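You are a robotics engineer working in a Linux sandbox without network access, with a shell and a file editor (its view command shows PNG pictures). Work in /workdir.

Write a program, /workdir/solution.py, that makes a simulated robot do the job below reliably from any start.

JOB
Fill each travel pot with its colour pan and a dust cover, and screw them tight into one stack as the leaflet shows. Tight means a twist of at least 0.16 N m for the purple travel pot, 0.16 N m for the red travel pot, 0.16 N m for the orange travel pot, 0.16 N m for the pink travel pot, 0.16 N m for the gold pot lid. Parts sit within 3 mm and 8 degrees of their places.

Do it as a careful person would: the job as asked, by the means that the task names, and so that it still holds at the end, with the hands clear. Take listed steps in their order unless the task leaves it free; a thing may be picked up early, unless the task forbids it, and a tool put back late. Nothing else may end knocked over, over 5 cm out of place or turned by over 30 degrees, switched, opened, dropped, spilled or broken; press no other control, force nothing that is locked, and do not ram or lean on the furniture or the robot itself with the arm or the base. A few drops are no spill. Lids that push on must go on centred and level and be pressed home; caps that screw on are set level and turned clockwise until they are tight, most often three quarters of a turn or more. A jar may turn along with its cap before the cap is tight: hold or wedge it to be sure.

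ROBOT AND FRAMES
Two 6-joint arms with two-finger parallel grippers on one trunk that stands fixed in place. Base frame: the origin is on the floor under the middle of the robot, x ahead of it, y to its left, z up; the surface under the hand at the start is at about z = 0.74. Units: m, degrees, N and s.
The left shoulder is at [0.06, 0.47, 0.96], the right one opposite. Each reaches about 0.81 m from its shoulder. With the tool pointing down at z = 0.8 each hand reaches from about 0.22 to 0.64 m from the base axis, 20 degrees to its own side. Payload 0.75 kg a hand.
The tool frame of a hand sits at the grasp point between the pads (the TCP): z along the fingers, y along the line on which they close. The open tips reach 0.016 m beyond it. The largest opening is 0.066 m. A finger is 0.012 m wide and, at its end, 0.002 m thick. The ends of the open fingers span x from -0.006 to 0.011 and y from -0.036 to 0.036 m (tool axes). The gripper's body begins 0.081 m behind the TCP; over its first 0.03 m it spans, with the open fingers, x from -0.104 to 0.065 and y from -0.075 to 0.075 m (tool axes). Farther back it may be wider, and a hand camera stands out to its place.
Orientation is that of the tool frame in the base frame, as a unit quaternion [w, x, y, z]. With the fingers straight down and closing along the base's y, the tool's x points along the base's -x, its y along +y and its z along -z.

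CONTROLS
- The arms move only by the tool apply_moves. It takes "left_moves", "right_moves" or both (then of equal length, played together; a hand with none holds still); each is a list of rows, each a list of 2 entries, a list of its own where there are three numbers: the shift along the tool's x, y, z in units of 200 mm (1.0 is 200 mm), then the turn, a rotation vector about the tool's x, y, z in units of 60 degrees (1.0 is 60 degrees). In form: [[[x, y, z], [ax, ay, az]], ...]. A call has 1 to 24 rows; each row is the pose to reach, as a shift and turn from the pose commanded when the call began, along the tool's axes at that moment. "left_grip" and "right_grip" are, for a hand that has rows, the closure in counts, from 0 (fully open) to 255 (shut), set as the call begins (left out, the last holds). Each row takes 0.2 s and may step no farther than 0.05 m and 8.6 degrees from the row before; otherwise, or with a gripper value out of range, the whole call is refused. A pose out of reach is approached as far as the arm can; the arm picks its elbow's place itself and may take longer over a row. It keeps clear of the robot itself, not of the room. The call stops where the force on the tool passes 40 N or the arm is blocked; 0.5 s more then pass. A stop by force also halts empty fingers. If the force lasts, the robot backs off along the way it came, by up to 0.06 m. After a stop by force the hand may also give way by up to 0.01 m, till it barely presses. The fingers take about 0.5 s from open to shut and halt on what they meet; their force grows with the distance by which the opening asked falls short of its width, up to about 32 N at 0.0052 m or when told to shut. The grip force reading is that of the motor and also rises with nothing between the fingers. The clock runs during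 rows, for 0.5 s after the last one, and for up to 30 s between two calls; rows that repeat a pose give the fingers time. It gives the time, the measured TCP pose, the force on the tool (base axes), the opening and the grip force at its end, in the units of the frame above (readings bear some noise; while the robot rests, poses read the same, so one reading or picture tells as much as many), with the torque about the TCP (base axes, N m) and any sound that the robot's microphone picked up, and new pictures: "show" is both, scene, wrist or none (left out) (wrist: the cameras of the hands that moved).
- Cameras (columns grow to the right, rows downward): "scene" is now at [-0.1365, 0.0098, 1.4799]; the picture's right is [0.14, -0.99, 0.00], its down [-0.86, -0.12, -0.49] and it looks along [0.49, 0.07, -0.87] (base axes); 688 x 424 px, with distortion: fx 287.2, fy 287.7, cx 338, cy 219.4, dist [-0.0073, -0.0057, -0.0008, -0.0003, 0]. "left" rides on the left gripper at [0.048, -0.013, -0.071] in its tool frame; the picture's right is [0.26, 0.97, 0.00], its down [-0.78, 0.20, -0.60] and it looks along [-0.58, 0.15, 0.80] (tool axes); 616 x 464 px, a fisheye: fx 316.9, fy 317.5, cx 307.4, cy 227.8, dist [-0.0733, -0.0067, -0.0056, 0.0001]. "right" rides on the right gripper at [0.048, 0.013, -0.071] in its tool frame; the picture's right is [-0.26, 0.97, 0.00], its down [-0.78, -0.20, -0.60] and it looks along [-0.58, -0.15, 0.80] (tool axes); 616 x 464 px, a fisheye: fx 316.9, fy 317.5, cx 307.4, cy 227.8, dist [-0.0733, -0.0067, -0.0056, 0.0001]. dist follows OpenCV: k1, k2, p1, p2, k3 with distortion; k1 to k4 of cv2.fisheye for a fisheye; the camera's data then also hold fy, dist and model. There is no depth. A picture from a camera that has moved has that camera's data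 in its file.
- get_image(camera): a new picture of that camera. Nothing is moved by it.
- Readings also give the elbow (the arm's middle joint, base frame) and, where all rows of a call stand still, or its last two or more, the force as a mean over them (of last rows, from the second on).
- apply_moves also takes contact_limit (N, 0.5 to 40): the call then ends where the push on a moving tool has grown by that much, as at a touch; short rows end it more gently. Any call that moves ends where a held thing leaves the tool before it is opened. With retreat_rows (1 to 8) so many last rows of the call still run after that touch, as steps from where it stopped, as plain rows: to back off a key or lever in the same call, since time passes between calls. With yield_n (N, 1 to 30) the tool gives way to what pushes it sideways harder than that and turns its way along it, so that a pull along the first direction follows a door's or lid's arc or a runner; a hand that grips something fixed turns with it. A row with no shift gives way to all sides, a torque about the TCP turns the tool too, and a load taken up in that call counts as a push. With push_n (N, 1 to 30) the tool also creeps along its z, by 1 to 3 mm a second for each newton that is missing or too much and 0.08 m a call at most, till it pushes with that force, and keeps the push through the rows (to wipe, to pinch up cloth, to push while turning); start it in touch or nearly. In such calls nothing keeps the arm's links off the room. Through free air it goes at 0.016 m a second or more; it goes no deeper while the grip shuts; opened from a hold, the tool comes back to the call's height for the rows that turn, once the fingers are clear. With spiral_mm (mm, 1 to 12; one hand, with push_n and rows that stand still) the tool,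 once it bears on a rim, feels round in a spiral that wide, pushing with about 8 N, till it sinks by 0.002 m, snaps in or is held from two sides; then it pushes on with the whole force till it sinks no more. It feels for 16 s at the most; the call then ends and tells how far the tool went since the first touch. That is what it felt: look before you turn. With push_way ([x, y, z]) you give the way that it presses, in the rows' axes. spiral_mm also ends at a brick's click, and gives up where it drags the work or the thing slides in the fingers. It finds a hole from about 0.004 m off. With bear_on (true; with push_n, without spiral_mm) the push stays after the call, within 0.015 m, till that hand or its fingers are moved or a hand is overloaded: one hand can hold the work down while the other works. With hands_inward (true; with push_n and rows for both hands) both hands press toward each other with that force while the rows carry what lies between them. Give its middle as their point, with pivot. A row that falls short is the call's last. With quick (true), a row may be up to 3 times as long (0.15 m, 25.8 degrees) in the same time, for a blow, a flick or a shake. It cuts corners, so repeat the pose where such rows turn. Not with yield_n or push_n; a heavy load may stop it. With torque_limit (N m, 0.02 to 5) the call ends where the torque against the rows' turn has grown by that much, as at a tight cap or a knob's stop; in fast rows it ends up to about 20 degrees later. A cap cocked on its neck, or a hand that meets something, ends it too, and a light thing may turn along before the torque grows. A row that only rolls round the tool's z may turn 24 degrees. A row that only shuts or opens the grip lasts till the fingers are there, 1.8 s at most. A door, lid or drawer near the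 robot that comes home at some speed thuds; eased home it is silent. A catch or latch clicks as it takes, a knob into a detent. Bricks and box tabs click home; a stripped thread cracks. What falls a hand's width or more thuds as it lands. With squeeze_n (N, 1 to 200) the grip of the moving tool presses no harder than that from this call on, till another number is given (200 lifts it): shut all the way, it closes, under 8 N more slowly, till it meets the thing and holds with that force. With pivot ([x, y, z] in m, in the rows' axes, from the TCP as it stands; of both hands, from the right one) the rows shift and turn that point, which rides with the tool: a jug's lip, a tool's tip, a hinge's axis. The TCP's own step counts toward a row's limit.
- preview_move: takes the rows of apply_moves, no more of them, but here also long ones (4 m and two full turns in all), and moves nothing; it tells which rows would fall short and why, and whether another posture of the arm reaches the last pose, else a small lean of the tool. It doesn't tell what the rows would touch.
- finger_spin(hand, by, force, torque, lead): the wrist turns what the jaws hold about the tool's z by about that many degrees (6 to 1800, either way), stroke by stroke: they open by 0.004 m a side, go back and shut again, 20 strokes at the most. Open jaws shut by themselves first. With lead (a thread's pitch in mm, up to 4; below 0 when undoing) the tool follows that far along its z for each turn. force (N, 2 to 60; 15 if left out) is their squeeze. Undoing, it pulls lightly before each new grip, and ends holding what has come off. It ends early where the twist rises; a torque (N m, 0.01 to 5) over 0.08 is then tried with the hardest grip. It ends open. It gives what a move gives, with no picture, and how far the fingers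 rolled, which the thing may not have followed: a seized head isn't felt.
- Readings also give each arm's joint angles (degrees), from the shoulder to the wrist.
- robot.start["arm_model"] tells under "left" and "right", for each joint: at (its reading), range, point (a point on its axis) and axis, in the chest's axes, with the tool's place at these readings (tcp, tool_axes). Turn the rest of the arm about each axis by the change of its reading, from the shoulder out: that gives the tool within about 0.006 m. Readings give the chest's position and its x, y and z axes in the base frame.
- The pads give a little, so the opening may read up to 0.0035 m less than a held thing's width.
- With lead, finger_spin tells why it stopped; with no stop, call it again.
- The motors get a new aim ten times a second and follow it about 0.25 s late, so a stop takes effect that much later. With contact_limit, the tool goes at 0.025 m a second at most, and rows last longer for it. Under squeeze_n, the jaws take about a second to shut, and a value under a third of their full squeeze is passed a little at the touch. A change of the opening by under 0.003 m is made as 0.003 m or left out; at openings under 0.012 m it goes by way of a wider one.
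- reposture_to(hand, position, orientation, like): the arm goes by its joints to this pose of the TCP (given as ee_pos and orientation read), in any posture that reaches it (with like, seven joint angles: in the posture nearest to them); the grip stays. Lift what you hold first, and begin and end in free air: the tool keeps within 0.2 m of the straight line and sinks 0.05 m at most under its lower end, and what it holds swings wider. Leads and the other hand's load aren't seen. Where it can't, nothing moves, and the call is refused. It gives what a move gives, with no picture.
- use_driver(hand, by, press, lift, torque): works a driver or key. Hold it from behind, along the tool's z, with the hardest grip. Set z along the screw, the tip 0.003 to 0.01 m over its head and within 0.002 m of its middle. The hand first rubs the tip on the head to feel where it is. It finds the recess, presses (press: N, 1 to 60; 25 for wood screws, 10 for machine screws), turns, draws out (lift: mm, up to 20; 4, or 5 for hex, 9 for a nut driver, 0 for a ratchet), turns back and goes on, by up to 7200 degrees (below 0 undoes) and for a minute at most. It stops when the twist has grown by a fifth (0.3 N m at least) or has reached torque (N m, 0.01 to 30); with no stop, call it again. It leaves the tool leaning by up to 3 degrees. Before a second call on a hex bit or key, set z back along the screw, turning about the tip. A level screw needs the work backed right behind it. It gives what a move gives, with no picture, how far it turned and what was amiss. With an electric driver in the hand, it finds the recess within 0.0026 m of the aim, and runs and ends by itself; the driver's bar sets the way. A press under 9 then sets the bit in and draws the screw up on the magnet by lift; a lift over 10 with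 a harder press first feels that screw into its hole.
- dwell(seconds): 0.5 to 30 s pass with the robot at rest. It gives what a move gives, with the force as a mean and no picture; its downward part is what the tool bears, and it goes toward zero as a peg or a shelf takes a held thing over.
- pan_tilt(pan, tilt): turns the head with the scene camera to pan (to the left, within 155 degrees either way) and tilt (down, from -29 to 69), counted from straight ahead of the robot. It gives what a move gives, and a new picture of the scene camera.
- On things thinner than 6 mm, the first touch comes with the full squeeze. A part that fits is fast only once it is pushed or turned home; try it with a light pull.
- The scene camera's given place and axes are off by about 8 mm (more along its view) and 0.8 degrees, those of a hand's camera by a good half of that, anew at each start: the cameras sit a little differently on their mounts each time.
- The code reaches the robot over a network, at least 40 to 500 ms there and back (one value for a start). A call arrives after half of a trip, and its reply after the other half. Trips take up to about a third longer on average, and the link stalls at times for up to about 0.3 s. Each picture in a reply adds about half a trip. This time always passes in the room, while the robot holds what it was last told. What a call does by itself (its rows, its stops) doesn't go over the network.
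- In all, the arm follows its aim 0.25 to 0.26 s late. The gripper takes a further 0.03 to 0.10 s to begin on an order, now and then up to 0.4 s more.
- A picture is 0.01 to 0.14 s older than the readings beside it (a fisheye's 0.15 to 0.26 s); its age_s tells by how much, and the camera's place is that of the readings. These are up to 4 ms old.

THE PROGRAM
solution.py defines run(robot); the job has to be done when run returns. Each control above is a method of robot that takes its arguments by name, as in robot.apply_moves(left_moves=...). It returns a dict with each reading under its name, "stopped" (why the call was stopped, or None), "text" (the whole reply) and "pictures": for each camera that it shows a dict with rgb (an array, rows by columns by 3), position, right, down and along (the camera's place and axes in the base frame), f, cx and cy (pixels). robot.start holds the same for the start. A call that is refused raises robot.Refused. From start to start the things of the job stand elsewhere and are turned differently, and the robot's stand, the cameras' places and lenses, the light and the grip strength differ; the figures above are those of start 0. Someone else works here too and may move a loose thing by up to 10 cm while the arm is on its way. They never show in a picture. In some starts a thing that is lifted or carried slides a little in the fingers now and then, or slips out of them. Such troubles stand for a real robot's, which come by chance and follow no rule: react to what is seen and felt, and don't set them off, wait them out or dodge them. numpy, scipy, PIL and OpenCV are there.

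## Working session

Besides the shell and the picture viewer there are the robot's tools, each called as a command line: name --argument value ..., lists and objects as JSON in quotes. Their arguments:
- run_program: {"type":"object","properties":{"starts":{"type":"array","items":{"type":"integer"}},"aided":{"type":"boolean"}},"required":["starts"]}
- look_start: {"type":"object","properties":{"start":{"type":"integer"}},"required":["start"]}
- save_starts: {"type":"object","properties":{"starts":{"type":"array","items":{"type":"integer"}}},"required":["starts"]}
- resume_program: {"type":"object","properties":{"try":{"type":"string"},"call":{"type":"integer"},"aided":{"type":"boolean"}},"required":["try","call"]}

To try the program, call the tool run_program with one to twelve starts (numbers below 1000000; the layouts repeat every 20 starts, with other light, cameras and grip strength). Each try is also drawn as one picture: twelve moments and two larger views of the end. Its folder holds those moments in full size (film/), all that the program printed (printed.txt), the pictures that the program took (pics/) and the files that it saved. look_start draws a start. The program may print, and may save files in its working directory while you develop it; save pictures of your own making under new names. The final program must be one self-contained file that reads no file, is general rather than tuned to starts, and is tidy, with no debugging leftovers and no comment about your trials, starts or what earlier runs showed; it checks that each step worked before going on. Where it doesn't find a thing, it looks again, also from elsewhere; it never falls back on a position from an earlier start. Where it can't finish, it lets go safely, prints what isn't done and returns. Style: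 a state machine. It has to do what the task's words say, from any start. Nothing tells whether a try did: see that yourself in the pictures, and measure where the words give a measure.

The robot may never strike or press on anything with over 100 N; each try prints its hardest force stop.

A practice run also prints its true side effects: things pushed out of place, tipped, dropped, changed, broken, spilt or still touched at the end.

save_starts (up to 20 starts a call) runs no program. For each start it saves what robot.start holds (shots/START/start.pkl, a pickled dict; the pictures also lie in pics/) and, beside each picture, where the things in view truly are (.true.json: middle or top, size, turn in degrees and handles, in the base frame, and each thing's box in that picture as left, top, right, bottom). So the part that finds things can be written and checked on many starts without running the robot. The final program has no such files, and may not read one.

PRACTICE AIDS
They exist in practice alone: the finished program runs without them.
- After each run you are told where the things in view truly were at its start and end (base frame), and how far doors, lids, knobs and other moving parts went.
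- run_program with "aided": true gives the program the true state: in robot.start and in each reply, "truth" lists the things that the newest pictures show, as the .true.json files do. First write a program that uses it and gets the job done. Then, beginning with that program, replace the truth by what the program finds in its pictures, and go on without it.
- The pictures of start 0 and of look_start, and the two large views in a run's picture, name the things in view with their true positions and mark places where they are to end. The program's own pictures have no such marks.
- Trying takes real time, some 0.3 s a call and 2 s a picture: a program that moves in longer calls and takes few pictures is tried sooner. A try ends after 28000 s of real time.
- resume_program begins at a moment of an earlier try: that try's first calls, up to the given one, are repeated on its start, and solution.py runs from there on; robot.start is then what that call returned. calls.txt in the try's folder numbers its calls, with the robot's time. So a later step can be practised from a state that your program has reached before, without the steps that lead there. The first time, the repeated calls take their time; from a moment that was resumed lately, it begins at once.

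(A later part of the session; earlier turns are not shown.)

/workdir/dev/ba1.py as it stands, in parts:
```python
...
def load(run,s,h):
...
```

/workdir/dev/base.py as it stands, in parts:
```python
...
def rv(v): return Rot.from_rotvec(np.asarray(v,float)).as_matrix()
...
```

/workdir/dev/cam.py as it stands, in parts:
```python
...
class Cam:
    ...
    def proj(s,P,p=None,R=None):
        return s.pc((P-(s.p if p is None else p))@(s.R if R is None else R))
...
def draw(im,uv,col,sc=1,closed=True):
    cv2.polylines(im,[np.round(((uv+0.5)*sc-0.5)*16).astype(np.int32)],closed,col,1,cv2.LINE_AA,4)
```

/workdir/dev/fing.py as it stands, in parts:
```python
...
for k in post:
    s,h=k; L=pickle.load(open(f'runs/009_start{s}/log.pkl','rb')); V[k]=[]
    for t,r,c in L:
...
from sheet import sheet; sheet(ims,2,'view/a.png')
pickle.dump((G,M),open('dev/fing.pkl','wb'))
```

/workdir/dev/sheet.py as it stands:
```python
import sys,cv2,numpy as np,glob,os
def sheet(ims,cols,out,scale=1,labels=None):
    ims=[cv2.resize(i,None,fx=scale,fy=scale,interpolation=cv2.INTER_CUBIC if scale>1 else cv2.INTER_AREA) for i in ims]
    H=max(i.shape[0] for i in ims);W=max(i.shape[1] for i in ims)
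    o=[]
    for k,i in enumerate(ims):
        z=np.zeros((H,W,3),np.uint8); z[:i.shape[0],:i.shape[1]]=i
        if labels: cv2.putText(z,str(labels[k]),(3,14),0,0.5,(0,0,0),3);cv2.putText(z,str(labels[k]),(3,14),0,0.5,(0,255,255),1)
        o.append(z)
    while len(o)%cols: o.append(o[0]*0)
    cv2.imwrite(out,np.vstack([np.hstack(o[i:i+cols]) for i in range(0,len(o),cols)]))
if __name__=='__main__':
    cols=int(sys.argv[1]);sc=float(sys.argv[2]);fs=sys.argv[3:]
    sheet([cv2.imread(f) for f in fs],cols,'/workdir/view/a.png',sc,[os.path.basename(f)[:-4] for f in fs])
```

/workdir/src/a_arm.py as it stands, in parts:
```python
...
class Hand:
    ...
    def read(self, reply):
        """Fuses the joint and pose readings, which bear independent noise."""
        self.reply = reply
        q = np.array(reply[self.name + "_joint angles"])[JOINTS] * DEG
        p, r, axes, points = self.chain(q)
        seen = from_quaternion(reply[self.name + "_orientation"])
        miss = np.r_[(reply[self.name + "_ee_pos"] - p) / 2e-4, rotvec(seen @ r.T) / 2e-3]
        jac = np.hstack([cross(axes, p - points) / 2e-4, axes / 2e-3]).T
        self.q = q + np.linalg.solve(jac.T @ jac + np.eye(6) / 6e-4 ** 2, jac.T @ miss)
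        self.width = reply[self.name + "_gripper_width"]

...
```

run_program --starts '[0,1,2,3,4,5,6,7,8,9]' --aided true

```text
start 0: the program ran to its end; ended at 98 s after 24 calls; force stops 0; side effects: none; picture: runs/017_start0/film.png
truly, at the start (base frame, m): black balm pot middle [0.536, -0.113, 0.756], turned 122.0 degrees; purple colour pan middle [0.371, -0.239, 0.745], turned 27.0 degrees; dust cover middle [0.278, -0.207, 0.745], turned 70.0 degrees; red colour pan middle [0.516, 0.042, 0.745], turned 69.0 degrees; dust cover middle [0.503, -0.248, 0.745], turned -5.0 degrees; orange colour pan middle [0.329, -0.125, 0.745], turned -118.0 degrees; dust cover middle [0.435, -0.111, 0.745], turned -30.0 degrees; pink colour pan middle [0.427, 0.035, 0.745], turned -9.0 degrees; dust cover middle [0.403, 0.196, 0.745], turned 149.0 degrees; purple travel pot middle [0.486, 0.112, 0.756], turned -14.0 degrees; red travel pot middle [0.312, 0.094, 0.756], turned -107.0 degrees; orange travel pot middle [0.31, 0.181, 0.756], turned -164.0 degrees; pink travel pot middle [0.586, 0.163, 0.756], turned -74.0 degrees; gold pot lid middle [0.336, -0.047, 0.746], turned -76.0 degrees; micellar water bottle middle [0.328, -0.37, 0.791], turned -90.0 degrees; white bottle cap middle [0.398, -0.37, 0.749], turned -90.0 degrees
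truly, at the end (base frame, m): black balm pot middle [0.536, -0.113, 0.756], turned 122.0 degrees; purple colour pan middle [0.371, -0.239, 0.745], turned 27.0 degrees; dust cover middle [0.278, -0.207, 0.745], turned 70.0 degrees; red colour pan middle [0.516, 0.042, 0.745], turned 69.0 degrees; dust cover middle [0.503, -0.248, 0.745], turned -5.0 degrees; orange colour pan middle [0.329, -0.125, 0.745], turned -118.0 degrees; dust cover middle [0.435, -0.111, 0.745], turned -30.0 degrees; pink colour pan middle [0.427, 0.035, 0.745], turned -9.0 degrees; dust cover middle [0.403, 0.196, 0.745], turned 149.0 degrees; purple travel pot middle [0.486, 0.112, 0.756], turned -14.0 degrees; red travel pot middle [0.312, 0.094, 0.756], turned -107.0 degrees; orange travel pot middle [0.31, 0.181, 0.756], turned -164.0 degrees; pink travel pot middle [0.586, 0.163, 0.756], turned -74.0 degrees; gold pot lid middle [0.336, -0.047, 0.746], turned -76.0 degrees; micellar water bottle middle [0.328, -0.37, 0.791], turned -90.0 degrees; white bottle cap middle [0.398, -0.37, 0.749], turned -90.0 degrees

start 1: the program ran to its end; ended at 94 s after 24 calls; force stops 0; side effects: none; picture: runs/017_start1/film.png
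truly, at the start (base frame, m): black balm pot middle [0.333, -0.113, 0.756], turned 122.0 degrees; purple colour pan middle [0.607, 0.036, 0.745], turned -15.0 degrees; dust cover middle [0.66, -0.095, 0.745], turned 35.0 degrees; red colour pan middle [0.345, 0.083, 0.745], turned -162.0 degrees; dust cover middle [0.568, -0.051, 0.745], turned -90.0 degrees; orange colour pan middle [0.552, -0.131, 0.745], turned -5.0 degrees; dust cover middle [0.376, -0.342, 0.745], turned -83.0 degrees; pink colour pan middle [0.454, -0.28, 0.745], turned 142.0 degrees; dust cover middle [0.344, -0.257, 0.745], turned 16.0 degrees; purple travel pot middle [0.475, -0.154, 0.756], turned -106.0 degrees; red travel pot middle [0.359, 0.001, 0.756], turned 175.0 degrees; orange travel pot middle [0.63, -0.19, 0.756], turned -85.0 degrees; pink travel pot middle [0.447, 0.068, 0.756], turned 173.0 degrees; gold pot lid middle [0.449, -0.073, 0.746], turned -124.0 degrees; micellar water bottle middle [0.378, -0.47, 0.791], turned -90.0 degrees; white bottle cap middle [0.448, -0.47, 0.749], turned -90.0 degrees
truly, at the end (base frame, m): black balm pot middle [0.333, -0.113, 0.756], turned 122.0 degrees; purple colour pan middle [0.607, 0.036, 0.745], turned -15.0 degrees; dust cover middle [0.66, -0.095, 0.745], turned 35.0 degrees; red colour pan middle [0.345, 0.083, 0.745], turned -162.0 degrees; dust cover middle [0.568, -0.051, 0.745], turned -90.0 degrees; orange colour pan middle [0.552, -0.131, 0.745], turned -5.0 degrees; dust cover middle [0.376, -0.342, 0.745], turned -83.0 degrees; pink colour pan middle [0.454, -0.28, 0.745], turned 142.0 degrees; dust cover middle [0.344, -0.257, 0.745], turned 16.0 degrees; purple travel pot middle [0.475, -0.154, 0.756], turned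 -106.0 degrees; red travel pot middle [0.359, 0.001, 0.756], turned 175.0 degrees; orange travel pot middle [0.63, -0.19, 0.756], turned -85.0 degrees; pink travel pot middle [0.447, 0.068, 0.756], turned 173.0 degrees; gold pot lid middle [0.449, -0.073, 0.746], turned -124.0 degrees; micellar water bottle middle [0.378, -0.47, 0.791], turned -90.0 degrees; white bottle cap middle [0.448, -0.47, 0.749], turned -90.0 degrees

start 2: the program ran to its end; ended at 101 s after 24 calls; force stops 0; side effects: none; picture: runs/017_start2/film.png
truly, at the start (base frame, m): black balm pot middle [0.527, -0.206, 0.756], turned 162.0 degrees; purple colour pan middle [0.48, 0.055, 0.745], turned 74.0 degrees; dust cover middle [0.416, 0.056, 0.745], turned 34.0 degrees; red colour pan middle [0.304, 0.079, 0.745], turned 124.0 degrees; dust cover middle [0.571, -0.033, 0.745], turned -93.0 degrees; orange colour pan middle [0.363, -0.187, 0.745], turned 141.0 degrees; dust cover middle [0.364, -0.264, 0.745], turned -1.0 degrees; pink colour pan middle [0.48, -0.081, 0.745], turned 73.0 degrees; dust cover middle [0.486, -0.012, 0.745], turned 145.0 degrees; purple travel pot middle [0.346, -0.089, 0.756], turned -2.0 degrees; red travel pot middle [0.471, 0.219, 0.756], turned -118.0 degrees; orange travel pot middle [0.569, 0.17, 0.756], turned -58.0 degrees; pink travel pot middle [0.371, 0.207, 0.756], turned 70.0 degrees; gold pot lid middle [0.462, 0.132, 0.746], turned -130.0 degrees; micellar water bottle middle [0.328, -0.32, 0.791], turned -90.0 degrees; white bottle cap middle [0.398, -0.32, 0.749], turned -90.0 degrees
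truly, at the end (base frame, m): black balm pot middle [0.527, -0.206, 0.756], turned 162.0 degrees; purple colour pan middle [0.48, 0.055, 0.745], turned 74.0 degrees; dust cover middle [0.416, 0.056, 0.745], turned 34.0 degrees; red colour pan middle [0.304, 0.079, 0.745], turned 124.0 degrees; dust cover middle [0.571, -0.033, 0.745], turned -93.0 degrees; orange colour pan middle [0.363, -0.187, 0.745], turned 141.0 degrees; dust cover middle [0.364, -0.264, 0.745], turned -1.0 degrees; pink colour pan middle [0.48, -0.081, 0.745], turned 73.0 degrees; dust cover middle [0.486, -0.012, 0.745], turned 145.0 degrees; purple travel pot middle [0.346, -0.089, 0.756], turned -2.0 degrees; red travel pot middle [0.471, 0.219, 0.756], turned -118.0 degrees; orange travel pot middle [0.569, 0.17, 0.756], turned -58.0 degrees; pink travel pot middle [0.371, 0.207, 0.756], turned 70.0 degrees; gold pot lid middle [0.462, 0.132, 0.746], turned -130.0 degrees; micellar water bottle middle [0.328, -0.32, 0.791], turned -90.0 degrees; white bottle cap middle [0.398, -0.32, 0.749], turned -90.0 degrees

start 3: the program ran to its end; ended at 101 s after 24 calls; force stops 0; side effects: none; picture: runs/017_start3/film.png
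truly, at the start (base frame, m): black balm pot middle [0.492, -0.104, 0.756], turned -143.0 degrees; purple colour pan middle [0.606, -0.157, 0.745], turned 73.0 degrees; dust cover middle [0.58, -0.336, 0.745], turned -105.0 degrees; red colour pan middle [0.506, -0.354, 0.745], turned -25.0 degrees; dust cover middle [0.392, -0.396, 0.745], turned 26.0 degrees; orange colour pan middle [0.505, -0.204, 0.745], turned -151.0 degrees; dust cover middle [0.404, 0.02, 0.745], turned 11.0 degrees; pink colour pan middle [0.317, -0.165, 0.745], turned -23.0 degrees; dust cover middle [0.481, -0.286, 0.745], turned 149.0 degrees; purple travel pot middle [0.397, -0.133, 0.756], turned 12.0 degrees; red travel pot middle [0.588, -0.022, 0.756], turned 122.0 degrees; orange travel pot middle [0.376, 0.09, 0.756], turned -80.0 degrees; pink travel pot middle [0.336, -0.019, 0.756], turned -1.0 degrees; gold pot lid middle [0.553, 0.062, 0.746], turned 9.0 degrees; micellar water bottle middle [0.378, -0.47, 0.791], turned -90.0 degrees; white bottle cap middle [0.448, -0.47, 0.749], turned -90.0 degrees
truly, at the end (base frame, m): black balm pot middle [0.492, -0.104, 0.756], turned -143.0 degrees; purple colour pan middle [0.606, -0.157, 0.745], turned 73.0 degrees; dust cover middle [0.58, -0.336, 0.745], turned -105.0 degrees; red colour pan middle [0.506, -0.354, 0.745], turned -25.0 degrees; dust cover middle [0.392, -0.396, 0.745], turned 26.0 degrees; orange colour pan middle [0.505, -0.204, 0.745], turned -151.0 degrees; dust cover middle [0.404, 0.02, 0.745], turned 11.0 degrees; pink colour pan middle [0.317, -0.165, 0.745], turned -23.0 degrees; dust cover middle [0.481, -0.286, 0.745], turned 149.0 degrees; purple travel pot middle [0.397, -0.133, 0.756],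 turned 12.0 degrees; red travel pot middle [0.588, -0.022, 0.756], turned 122.0 degrees; orange travel pot middle [0.376, 0.09, 0.756], turned -80.0 degrees; pink travel pot middle [0.336, -0.019, 0.756], turned -1.0 degrees; gold pot lid middle [0.553, 0.062, 0.746], turned 9.0 degrees; micellar water bottle middle [0.378, -0.47, 0.791], turned -90.0 degrees; white bottle cap middle [0.448, -0.47, 0.749], turned -90.0 degrees

start 4: the program ran to its end; ended at 93 s after 24 calls; force stops 0; side effects: none; picture: runs/017_start4/film.png
truly, at the start (base frame, m): black balm pot middle [0.491, -0.159, 0.756], turned 6.0 degrees; purple colour pan middle [0.356, -0.276, 0.745], turned 111.0 degrees; dust cover middle [0.471, -0.064, 0.745], turned -139.0 degrees; red colour pan middle [0.342, 0.077, 0.745], turned 115.0 degrees; dust cover middle [0.371, -0.071, 0.745], turned 166.0 degrees; orange colour pan middle [0.4, 0.166, 0.745], turned 105.0 degrees; dust cover middle [0.561, -0.126, 0.745], turned 149.0 degrees; pink colour pan middle [0.304, -0.149, 0.745], turned -99.0 degrees; dust cover middle [0.376, -0.175, 0.745], turned 67.0 degrees; purple travel pot middle [0.319, 0.189, 0.756], turned 2.0 degrees; red travel pot middle [0.471, 0.089, 0.756], turned -134.0 degrees; orange travel pot middle [0.579, 0.012, 0.756], turned 72.0 degrees; pink travel pot middle [0.583, 0.133, 0.756], turned 144.0 degrees; gold pot lid middle [0.504, 0.184, 0.746], turned -8.0 degrees; micellar water bottle middle [0.328, -0.37, 0.791], turned -90.0 degrees; white bottle cap middle [0.398, -0.37, 0.749], turned -90.0 degrees
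truly, at the end (base frame, m): black balm pot middle [0.491, -0.159, 0.756], turned 6.0 degrees; purple colour pan middle [0.356, -0.276, 0.745], turned 111.0 degrees; dust cover middle [0.471, -0.064, 0.745], turned -139.0 degrees; red colour pan middle [0.342, 0.077, 0.745], turned 115.0 degrees; dust cover middle [0.371, -0.071, 0.745], turned 166.0 degrees; orange colour pan middle [0.4, 0.166, 0.745], turned 105.0 degrees; dust cover middle [0.561, -0.126, 0.745], turned 149.0 degrees; pink colour pan middle [0.304, -0.149, 0.745], turned -99.0 degrees; dust cover middle [0.376, -0.175, 0.745], turned 67.0 degrees; purple travel pot middle [0.319, 0.189, 0.756], turned 2.0 degrees; red travel pot middle [0.471, 0.089, 0.756], turned -134.0 degrees; orange travel pot middle [0.579, 0.012, 0.756], turned 72.0 degrees; pink travel pot middle [0.583, 0.133, 0.756], turned 144.0 degrees; gold pot lid middle [0.504, 0.184, 0.746], turned -8.0 degrees; micellar water bottle middle [0.328, -0.37, 0.791], turned -90.0 degrees; white bottle cap middle [0.398, -0.37, 0.749], turned -90.0 degrees

start 5: the program ran to its end; ended at 92 s after 24 calls; force stops 0; side effects: none; picture: runs/017_start5/film.png
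truly, at the start (base frame, m): black balm pot middle [0.514, -0.066, 0.756], turned 19.0 degrees; purple colour pan middle [0.609, -0.292, 0.745], turned -166.0 degrees; dust cover middle [0.357, -0.004, 0.745], turned 12.0 degrees; red colour pan middle [0.406, -0.253, 0.745], turned 143.0 degrees; dust cover middle [0.498, -0.287, 0.745], turned 130.0 degrees; orange colour pan middle [0.327, -0.347, 0.745], turned -113.0 degrees; dust cover middle [0.628, -0.136, 0.745], turned 68.0 degrees; pink colour pan middle [0.487, -0.215, 0.745], turned -109.0 degrees; dust cover middle [0.338, -0.098, 0.745], turned -47.0 degrees; purple travel pot middle [0.332, 0.064, 0.756], turned -98.0 degrees; red travel pot middle [0.53, 0.096, 0.756], turned -75.0 degrees; orange travel pot middle [0.415, -0.166, 0.756], turned -21.0 degrees; pink travel pot middle [0.573, 0.02, 0.756], turned 2.0 degrees; gold pot lid middle [0.433, 0.062, 0.746], turned 93.0 degrees; micellar water bottle middle [0.378, -0.47, 0.791], turned -90.0 degrees; white bottle cap middle [0.448, -0.47, 0.749], turned -90.0 degrees
truly, at the end (base frame, m): black balm pot middle [0.514, -0.066, 0.756], turned 19.0 degrees; purple colour pan middle [0.609, -0.292, 0.745], turned -166.0 degrees; dust cover middle [0.357, -0.004, 0.745], turned 12.0 degrees; red colour pan middle [0.406, -0.253, 0.745], turned 143.0 degrees; dust cover middle [0.498, -0.287, 0.745], turned 130.0 degrees; orange colour pan middle [0.327, -0.347, 0.745], turned -113.0 degrees; dust cover middle [0.628, -0.136, 0.745], turned 68.0 degrees; pink colour pan middle [0.487, -0.215, 0.745], turned -109.0 degrees; dust cover middle [0.338, -0.098, 0.745], turned -47.0 degrees; purple travel pot middle [0.332, 0.064, 0.756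], turned -98.0 degrees; red travel pot middle [0.53, 0.096, 0.756], turned -75.0 degrees; orange travel pot middle [0.415, -0.166, 0.756], turned -21.0 degrees; pink travel pot middle [0.573, 0.02, 0.756], turned 2.0 degrees; gold pot lid middle [0.433, 0.062, 0.746], turned 93.0 degrees; micellar water bottle middle [0.378, -0.47, 0.791], turned -90.0 degrees; white bottle cap middle [0.448, -0.47, 0.749], turned -90.0 degrees

start 6: the program ran to its end; ended at 95 s after 24 calls; force stops 0; side effects: none; picture: runs/017_start6/film.png
truly, at the start (base frame, m): black balm pot middle [0.349, 0.034, 0.756], turned 28.0 degrees; purple colour pan middle [0.422, -0.055, 0.745], turned 53.0 degrees; dust cover middle [0.412, -0.146, 0.745], turned -176.0 degrees; red colour pan middle [0.356, -0.055, 0.745], turned 4.0 degrees; dust cover middle [0.277, 0.115, 0.745], turned -16.0 degrees; orange colour pan middle [0.592, 0.071, 0.745], turned -89.0 degrees; dust cover middle [0.473, 0.087, 0.745], turned -162.0 degrees; pink colour pan middle [0.482, -0.168, 0.745], turned -116.0 degrees; dust cover middle [0.325, -0.136, 0.745], turned 107.0 degrees; purple travel pot middle [0.399, 0.143, 0.756], turned 86.0 degrees; red travel pot middle [0.497, 0.169, 0.756], turned -33.0 degrees; orange travel pot middle [0.31, 0.196, 0.756], turned -34.0 degrees; pink travel pot middle [0.298, 0.29, 0.756], turned -95.0 degrees; gold pot lid middle [0.517, -0.013, 0.746], turned -142.0 degrees; toss basket middle [0.508, 0.535, 0.768], turned -90.0 degrees; micellar water bottle middle [0.328, -0.32, 0.791], turned -90.0 degrees
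truly, at the end (base frame, m): black balm pot middle [0.349, 0.034, 0.756], turned 28.0 degrees; purple colour pan middle [0.422, -0.055, 0.745], turned 53.0 degrees; dust cover middle [0.412, -0.146, 0.745], turned -176.0 degrees; red colour pan middle [0.356, -0.055, 0.745], turned 4.0 degrees; dust cover middle [0.277, 0.115, 0.745], turned -16.0 degrees; orange colour pan middle [0.592, 0.071, 0.745], turned -89.0 degrees; dust cover middle [0.473, 0.087, 0.745], turned -162.0 degrees; pink colour pan middle [0.482, -0.168, 0.745], turned -116.0 degrees; dust cover middle [0.325, -0.136, 0.745], turned 107.0 degrees; purple travel pot middle [0.399, 0.143, 0.756], turned 86.0 degrees; red travel pot middle [0.497, 0.169, 0.756], turned -33.0 degrees; orange travel pot middle [0.31, 0.196, 0.756], turned -34.0 degrees; pink travel pot middle [0.298, 0.29, 0.756], turned -95.0 degrees; gold pot lid middle [0.517, -0.013, 0.746], turned -142.0 degrees; micellar water bottle middle [0.328, -0.32, 0.791], turned -90.0 degrees; white bottle cap middle [0.398, -0.32, 0.749], turned -90.0 degrees

start 7: the program ran to its end; ended at 98 s after 24 calls; force stops 0; side effects: none; picture: runs/017_start7/film.png
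truly, at the start (base frame, m): black balm pot middle [0.56, -0.201, 0.756], turned 18.0 degrees; purple colour pan middle [0.32, -0.055, 0.745], turned 93.0 degrees; dust cover middle [0.43, -0.078, 0.745], turned 81.0 degrees; red colour pan middle [0.304, -0.137, 0.745], turned 69.0 degrees; dust cover middle [0.372, 0.045, 0.745], turned 9.0 degrees; orange colour pan middle [0.401, -0.196, 0.745], turned 131.0 degrees; dust cover middle [0.312, -0.297, 0.745], turned -166.0 degrees; pink colour pan middle [0.567, -0.076, 0.745], turned 133.0 degrees; dust cover middle [0.468, -0.174, 0.745], turned -36.0 degrees; purple travel pot middle [0.416, 0.123, 0.756], turned -9.0 degrees; red travel pot middle [0.539, 0.134, 0.756], turned 8.0 degrees; orange travel pot middle [0.581, 0.06, 0.756], turned -103.0 degrees; pink travel pot middle [0.294, 0.087, 0.756], turned 130.0 degrees; gold pot lid middle [0.45, 0.022, 0.746], turned -82.0 degrees; cotton pad jar middle [0.478, -0.415, 0.773], turned -90.0 degrees; micellar water bottle middle [0.328, -0.42, 0.791], turned -90.0 degrees
truly, at the end (base frame, m): black balm pot middle [0.56, -0.201, 0.756], turned 18.0 degrees; purple colour pan middle [0.32, -0.055, 0.745], turned 93.0 degrees; dust cover middle [0.43, -0.078, 0.745], turned 81.0 degrees; red colour pan middle [0.304, -0.137, 0.745], turned 69.0 degrees; dust cover middle [0.372, 0.045, 0.745], turned 9.0 degrees; orange colour pan middle [0.401, -0.196, 0.745], turned 131.0 degrees; dust cover middle [0.312, -0.297, 0.745], turned -166.0 degrees; pink colour pan middle [0.567, -0.076, 0.745], turned 133.0 degrees; dust cover middle [0.468, -0.174, 0.745], turned -36.0 degrees; purple travel pot middle [0.416, 0.123, 0.756], turned -9.0 degrees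; red travel pot middle [0.539, 0.134, 0.756], turned 8.0 degrees; orange travel pot middle [0.581, 0.06, 0.756], turned -103.0 degrees; pink travel pot middle [0.294, 0.087, 0.756], turned 130.0 degrees; gold pot lid middle [0.45, 0.022, 0.746], turned -82.0 degrees; micellar water bottle middle [0.328, -0.42, 0.791], turned -90.0 degrees; white bottle cap middle [0.398, -0.42, 0.749], turned -90.0 degrees

start 8: the program ran to its end; ended at 96 s after 24 calls; force stops 0; side effects: none; picture: runs/017_start8/film.png
truly, at the start (base frame, m): black balm pot middle [0.41, -0.053, 0.756], turned 32.0 degrees; purple colour pan middle [0.423, -0.148, 0.745], turned 53.0 degrees; dust cover middle [0.547, -0.154, 0.745], turned 95.0 degrees; red colour pan middle [0.289, -0.237, 0.745], turned 3.0 degrees; dust cover middle [0.451, -0.262, 0.745], turned -98.0 degrees; orange colour pan middle [0.307, -0.036, 0.745], turned -106.0 degrees; dust cover middle [0.379, -0.283, 0.745], turned 93.0 degrees; pink colour pan middle [0.486, -0.073, 0.745], turned 67.0 degrees; dust cover middle [0.411, 0.044, 0.745], turned 12.0 degrees; purple travel pot middle [0.285, -0.123, 0.756], turned 97.0 degrees; red travel pot middle [0.576, 0.11, 0.756], turned 10.0 degrees; orange travel pot middle [0.453, 0.149, 0.756], turned -143.0 degrees; pink travel pot middle [0.573, -0.042, 0.756], turned -89.0 degrees; gold pot lid middle [0.3, 0.084, 0.746], turned 117.0 degrees; micellar water bottle middle [0.328, -0.37, 0.791], turned -90.0 degrees; cotton pad jar middle [0.478, -0.365, 0.773], turned -90.0 degrees
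truly, at the end (base frame, m): black balm pot middle [0.41, -0.053, 0.756], turned 32.0 degrees; purple colour pan middle [0.423, -0.148, 0.745], turned 53.0 degrees; dust cover middle [0.547, -0.154, 0.745], turned 95.0 degrees; red colour pan middle [0.289, -0.237, 0.745], turned 3.0 degrees; dust cover middle [0.451, -0.262, 0.745], turned -98.0 degrees; orange colour pan middle [0.307, -0.036, 0.745], turned -106.0 degrees; dust cover middle [0.379, -0.283, 0.745], turned 93.0 degrees; pink colour pan middle [0.486, -0.073, 0.745], turned 67.0 degrees; dust cover middle [0.411, 0.044, 0.745], turned 12.0 degrees; purple travel pot middle [0.285, -0.123, 0.756], turned 97.0 degrees; red travel pot middle [0.576, 0.11, 0.756], turned 10.0 degrees; orange travel pot middle [0.453, 0.149, 0.756], turned -143.0 degrees; pink travel pot middle [0.573, -0.042, 0.756], turned -89.0 degrees; gold pot lid middle [0.3, 0.084, 0.746], turned 117.0 degrees; micellar water bottle middle [0.328, -0.37, 0.791], turned -90.0 degrees; white bottle cap middle [0.398, -0.37, 0.749], turned -90.0 degrees

start 9: the program ran to its end; ended at 94 s after 24 calls; force stops 0; side effects: none; picture: runs/017_start9/film.png
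truly, at the start (base frame, m): black balm pot middle [0.5, 0.074, 0.756], turned 18.0 degrees; purple colour pan middle [0.728, -0.324, 0.745], turned 169.0 degrees; dust cover middle [0.641, -0.14, 0.745], turned -56.0 degrees; red colour pan middle [0.399, -0.202, 0.745], turned 164.0 degrees; dust cover middle [0.416, -0.033, 0.745], turned -137.0 degrees; orange colour pan middle [0.663, -0.278, 0.745], turned -22.0 degrees; dust cover middle [0.594, -0.035, 0.745], turned -179.0 degrees; pink colour pan middle [0.531, -0.282, 0.745], turned -162.0 degrees; dust cover middle [0.644, 0.075, 0.745], turned 165.0 degrees; purple travel pot middle [0.532, 0.182, 0.756], turned 133.0 degrees; red travel pot middle [0.562, -0.114, 0.756], turned 146.0 degrees; orange travel pot middle [0.466, -0.12, 0.756], turned 111.0 degrees; pink travel pot middle [0.403, 0.074, 0.756], turned -153.0 degrees; gold pot lid middle [0.375, -0.107, 0.746], turned 86.0 degrees; micellar water bottle middle [0.428, -0.42, 0.791], turned -90.0 degrees; white bottle cap middle [0.498, -0.42, 0.749], turned -90.0 degrees
truly, at the end (base frame, m): black balm pot middle [0.5, 0.074, 0.756], turned 18.0 degrees; purple colour pan middle [0.728, -0.324, 0.745], turned 169.0 degrees; dust cover middle [0.641, -0.14, 0.745], turned -56.0 degrees; red colour pan middle [0.399, -0.202, 0.745], turned 164.0 degrees; dust cover middle [0.416, -0.033, 0.745], turned -137.0 degrees; orange colour pan middle [0.663, -0.278, 0.745], turned -22.0 degrees; dust cover middle [0.594, -0.035, 0.745], turned -179.0 degrees; pink colour pan middle [0.531, -0.282, 0.745], turned -162.0 degrees; dust cover middle [0.644, 0.075, 0.745], turned 165.0 degrees; purple travel pot middle [0.532, 0.182, 0.756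], turned 133.0 degrees; red travel pot middle [0.562, -0.114, 0.756], turned 146.0 degrees; orange travel pot middle [0.466, -0.12, 0.756], turned 111.0 degrees; pink travel pot middle [0.403, 0.074, 0.756], turned -153.0 degrees; gold pot lid middle [0.375, -0.107, 0.746], turned 86.0 degrees; micellar water bottle middle [0.428, -0.42, 0.791], turned -90.0 degrees; white bottle cap middle [0.498, -0.42, 0.749], turned -90.0 degrees
```

```bash
df -h /workdir | tail -1; du -sh /workdir/runs
```

```text
/dev/vda        252G  2.4G   79G   3% /
969M	/workdir/runs
```

```bash
cd /workdir && python3 - <<'EOF'
import pickle,cv2,sys
sys.path.insert(0,'dev')
from sheet import sheet
L=pickle.load(open('runs/017_start8/log.pkl','rb'))['log']
sheet([cv2.cvtColor(v['pic']['rgb'],cv2.COLOR_RGB2BGR) for v in L],4,'view/a.png',0.72,[v['hand']+str(v['tag']) for v in L])
print({k:(v if k!='rgb' else v.shape) for k,v in L[3]['pic'].items()})
EOF
```

```text
{'position': array([0.4027, 0.228 , 1.02  ]), 'right': array([-0.2464,  0.9691,  0.0012]), 'down': array([0.7814, 0.198 , 0.5919]), 'along': array([ 0.5734,  0.1467, -0.8061]), 'f': 316.9, 'cx': 307.4, 'cy': 227.8, 'fy': 317.5, 'dist': array([-0.0733, -0.0067, -0.0056,  0.0001]), 'model': 'fisheye', 'age_s': 0.202, 'rgb': (464, 616, 3)}
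```

View /workdir/view/a.png

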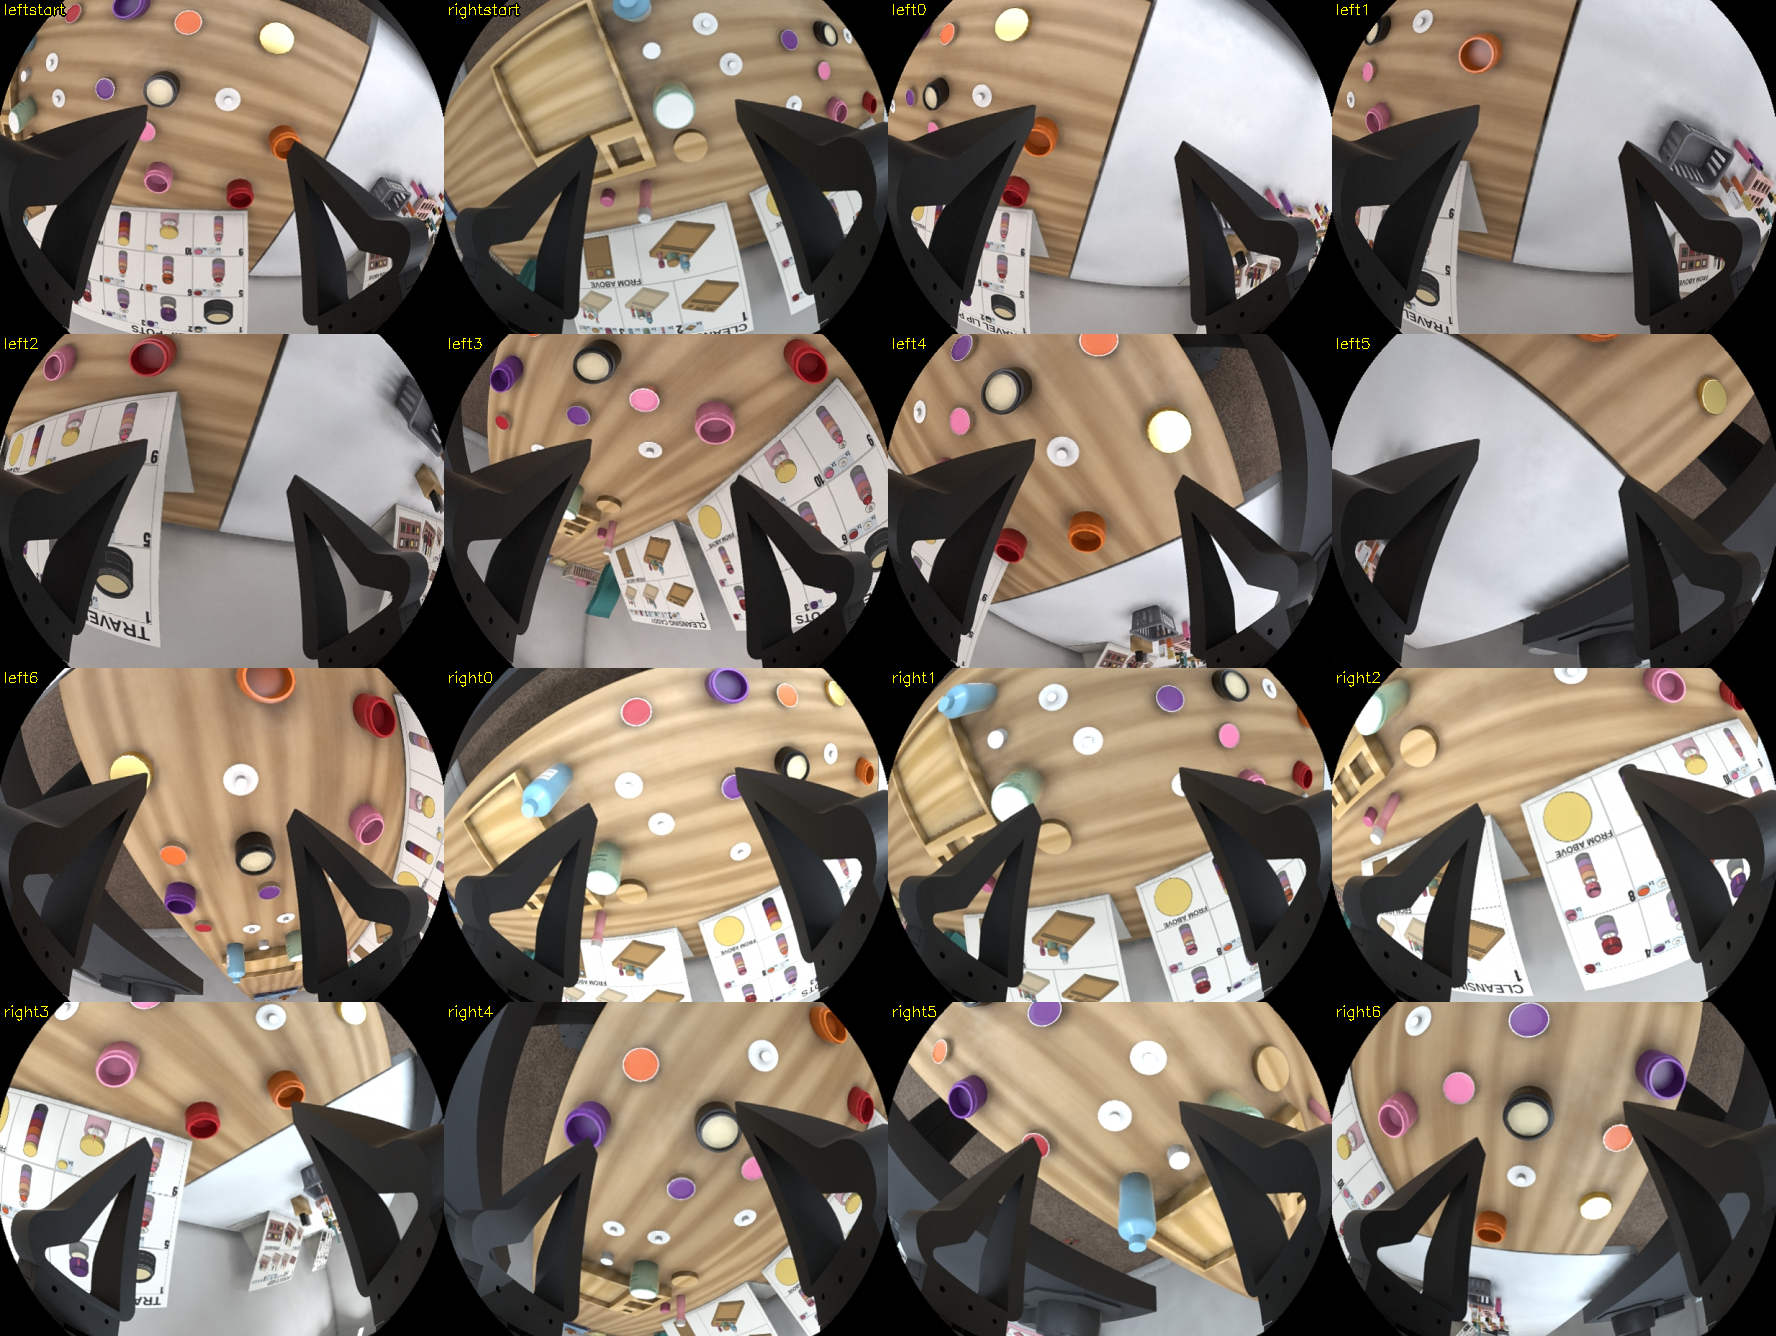

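```bash
cd /workdir && python3 - <<'EOF'
import pickle,collections
N=collections.OrderedDict()
for s in range(10):
    L=pickle.load(open(f'runs/017_start{s}/log.pkl','rb'))['log']
    for v in L:
        for t in v['truth'] or []:
            if s==8: N[t['name']+str(t['centre'])]=t
for k,t in N.items():
    if not any(w in k for w in ('travel','colour pan','dust')): print(t['name'],t['centre'],t['size'],t.get('foot_top_z'),t['yaw'])
EOF
cat dev/leaf.py | head -30
```

```text
black balm pot [0.41, -0.053, 0.756] [0.05, 0.05, 0.032] [0.74, 0.771] 32.0
gold pot lid [0.3, 0.084, 0.746] [0.05, 0.05, 0.013] [0.74, 0.753] 117.0
micellar water bottle [0.328, -0.37, 0.791] [0.042, 0.042, 0.102] [0.74, 0.842] -90.0
cotton pad jar [0.478, -0.365, 0.773] [0.056, 0.056, 0.066] [0.74, 0.806] -90.0
white bottle cap [0.398, -0.37, 0.749] [0.025, 0.025, 0.018] [0.74, 0.758] -90.0
toss basket [0.508, 0.485, 0.768] [0.13, 0.083, 0.056] [0.74, 0.796] -90.0
bamboo jar lid [0.568, -0.36, 0.747] [0.058, 0.058, 0.014] [0.74, 0.754] -90.0
leaflet [0.766, -0.042, 0.873] [0.42, 0.193, 0.265] [0.74, 1.005] -77.0
import pickle,numpy as np,cv2,json
out=[]
for s in range(20):
    st=pickle.load(open(f'shots/{s}/start.pkl','rb'))
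    th={t['name']:t for c in ['scene','left','right'] for t in json.load(open(f'shots/{s}/pics/000_{c}.true.json'))['things']}
    bx,by,_=th['micellar water bottle']['centre']
    row=[]
    for cam in ['scene','left','right']:
        p=st['pictures'][cam]
        R=np.array([p['right'],p['down'],p['along']])
        v,u=np.mgrid[0:130,0:190]
        P=np.stack([bx+0.36+0.1*(129-v)/130*0.7, by+0.58-u/190*0.44, 0.74+(129-v)/130*0.29],-1)
        c=(P-p['position'])@R.T
        if cam=='scene':
            x=c[...,0]/c[...,2];y=c[...,1]/c[...,2]
        else:
            r=np.hypot(c[...,0],c[...,1]);t=np.arctan2(r,c[...,2]);k=p['dist'];td=t*(1+k[0]*t**2+k[1]*t**4+k[2]*t**6+k[3]*t**8)
            x=c[...,0]/r*td;y=c[...,1]/r*td
        row.append(cv2.remap(p['rgb'][:,:,::-1],(x*p['f']+p['cx']).astype('f4'),(y*p['fy']+p['cy']).astype('f4'),cv2.INTER_CUBIC))
    out.append(np.hstack(row))
out.append(out[0]*0)
cv2.imwrite('view/a.png',np.vstack([np.hstack(out[i:i+3]) for i in range(0,21,3)]))
```

View /workdir/runs/017_start8/film.png

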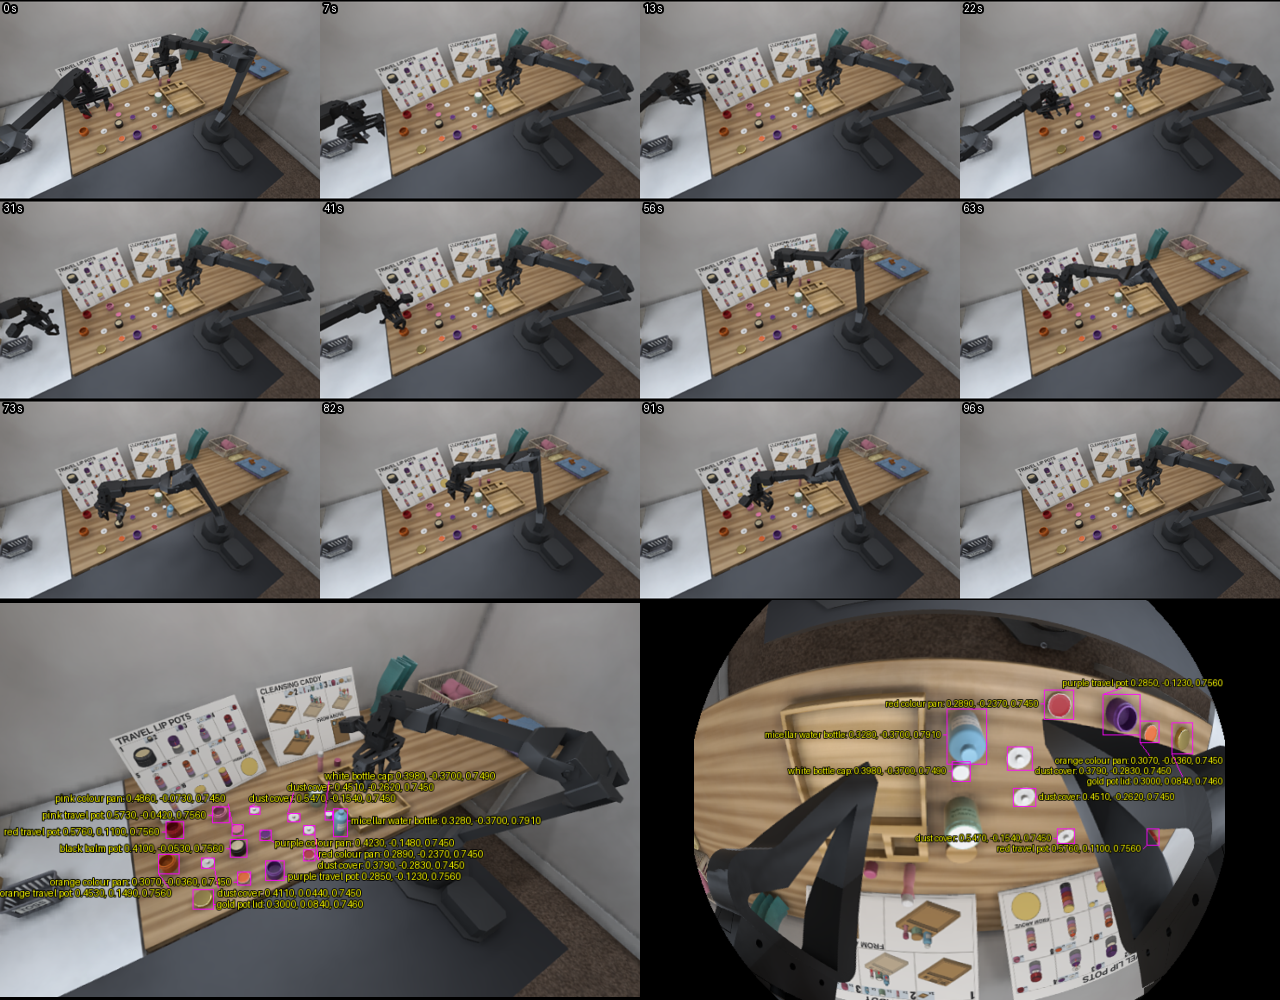

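```bash
cd /workdir && python3 - <<'EOF'
import pickle,cv2,sys,numpy as np
sys.path.insert(0,'dev')
from cam import *
from sheet import sheet
G,M=pickle.load(open('dev/fing.pkl','rb'))
print(np.round(G*1000,2).reshape(3,6))
MOUNT={'right':(np.array([0.0481,0.0127,-0.0711]),np.array([[-0.2555,-0.776,-0.5767],[0.9668,-0.2052,-0.1524],[0,-0.5965,0.8026]])),
       'left':(np.array([0.0481,-0.0127,-0.071]),np.array([[0.2565,-0.7757,-0.5767],[0.9665,0.2059,0.153],[0,-0.5966,0.8025]]))}
A=np.array(list(M.values())); print(A.mean(0)*1000,A.std(0)*1000)
for h in ('left','right'): print(h,np.mean([M[k] for k in M if k[1]==h],0)*1000)
ims=[]
OUT=np.array([[-5,0,15],[5,0,15],[9,3.5,12],[15.5,17.5,-20],[24,27,-30],[28,45,-36],[30,48,-55],[20,45,-75],[-27,7,-70],[-27,7,-57]])/1000
for s in (1,3):
  L=pickle.load(open(f'runs/009_start{s}/log.pkl','rb'))
  for t,r,c in L:
    h='right'
    if t=='finger' and h in r['pictures'] and (r[h+'_gripper_width']>0.06 or r[h+'_gripper_width']<0.02 and r[h+'_gripper_width']>0.01):
        C=Cam(r['pictures'][h]);C.c=C.c+[0.9,0.3];w=r[h+'_gripper_width'];m=M[s,h]
        p,R=MOUNT[h][0]+m[:3],rv(m[3:])@MOUNT[h][1]
        im=cv2.cvtColor(C.rgb,cv2.COLOR_RGB2BGR); im=((im/255.)**0.6*255).astype('u1')
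        for sg in (-1,1):
            P=(OUT+[0,w/2,0])*[1,sg,1]; t=np.linspace(0,1,8)[:,None,None]; Q=(P*(1-t)+np.roll(P,-1,0)*t).transpose(1,0,2).reshape(-1,3)
            draw(im,C.proj(Q,p,R),(0,255,0))
            for k,u in enumerate(C.proj(P,p,R)): cv2.putText(im,str(k),tuple(u.astype(int)),0,0.4,(0,0,255))
        ims.append(im)
sheet(ims,2,'view/a.png',1.2)
EOF
```

```text
[[ -2.14   0.09  13.22 -27.22   7.09 -56.93]
 [  4.98  -0.14  15.1   -4.19   0.13  14.78]
 [  8.83   3.4   12.27  15.36  17.46 -20.13]]
[-0.7528  0.0446 -1.5849 -5.9867 -2.1473 -0.0809] [3.1142 3.308  3.3271 4.2049 4.5847 4.7612]
left [-1.4935 -0.2828 -2.7265 -7.0586 -2.5002  0.3993]
right [-0.1602  0.3065 -0.6716 -5.1292 -1.8649 -0.4651]
```

View /workdir/view/a.png

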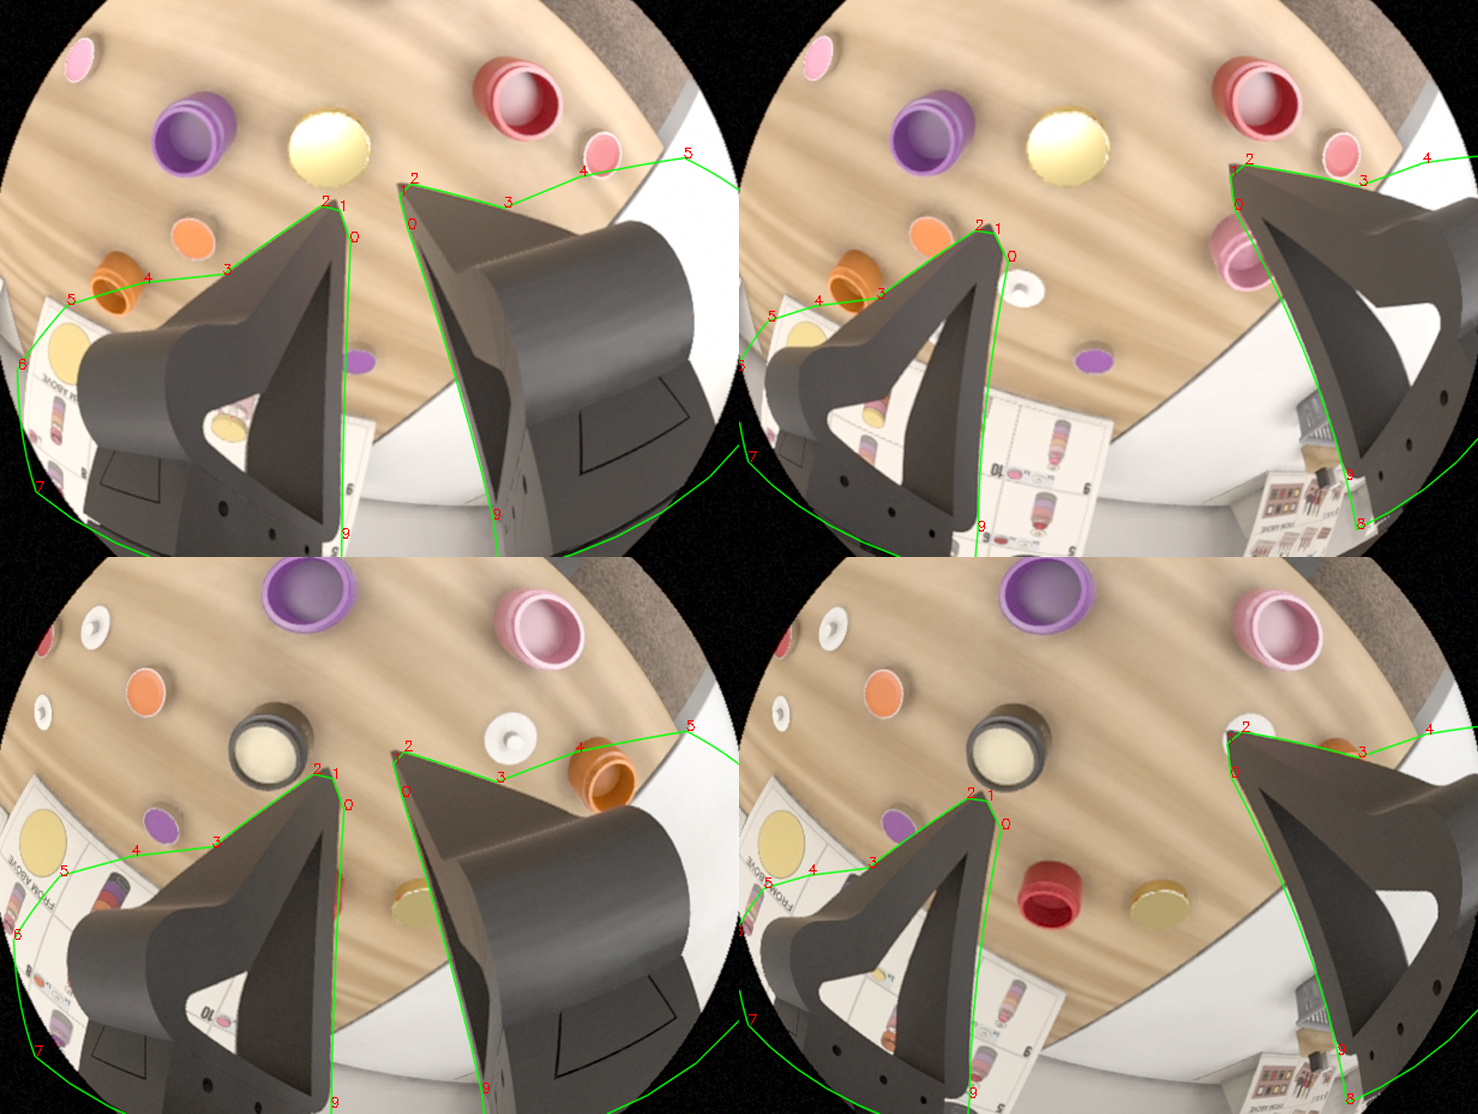

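```bash
cd /workdir && cat > dev/d1.py <<'EOF'
import pickle,cv2,sys,numpy as np,time
sys.path.insert(0,'dev')
from cam import *
from sheet import sheet
s=int(sys.argv[1])
L=pickle.load(open(f'runs/017_start{s}/log.pkl','rb'))['log']
ims=[]
for v in [L[i] for i in map(int,sys.argv[2:])]:
    C=Cam(v['pic']); t=time.time()
    cell=0.0015; X,Y=np.meshgrid(np.arange(0.8,0.2,-cell),np.arange(0.45,-0.45,-cell),indexing='ij')
    P=np.stack([X,Y,X*0+0.755],-1); uv=C.proj(P).astype('f4')
    im=cv2.remap(cv2.GaussianBlur(C.rgb.astype('f4'),(0,0),0.7),uv[...,0],uv[...,1],cv2.INTER_LINEAR)
    gx=cv2.Sobel(im,-1,1,0)/8;gy=cv2.Sobel(im,-1,0,1)/8
    a=(gx*gx-gy*gy).sum(2);b=2*(gx*gy).sum(2);n=(gx*gx+gy*gy).sum(2)+6.0**2
    a/=n;b/=n
    out=[]
    H=C.p[2]
    for r,h in ((0.018,0.007),(0.0205,0.0313),(0.025,0.013)):
        rr=r*(H-0.755)/(H-0.74-h)/cell
        y,x=np.mgrid[-22:23,-22:23]; d=np.hypot(x,y)+1e-6; k=np.exp(-0.5*((d-rr)/0.8)**2); k/=k.sum()
        out.append(cv2.filter2D(a,-1,(k*(x*x-y*y)/d/d).astype('f4'))+cv2.filter2D(b,-1,(k*2*x*y/d/d).astype('f4')))
    print(time.time()-t)
    sc=np.clip(np.stack(out,-1)*300,0,255).astype('u1')
    ims+=[im[...,::-1].astype('u1'),sc]
sheet(ims,2,'view/a.png',1.2)
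EOF
python3 dev/d1.py 8 0 9 13
```

```text
0.07763957977294922
0.06371378898620605
0.061530351638793945
```

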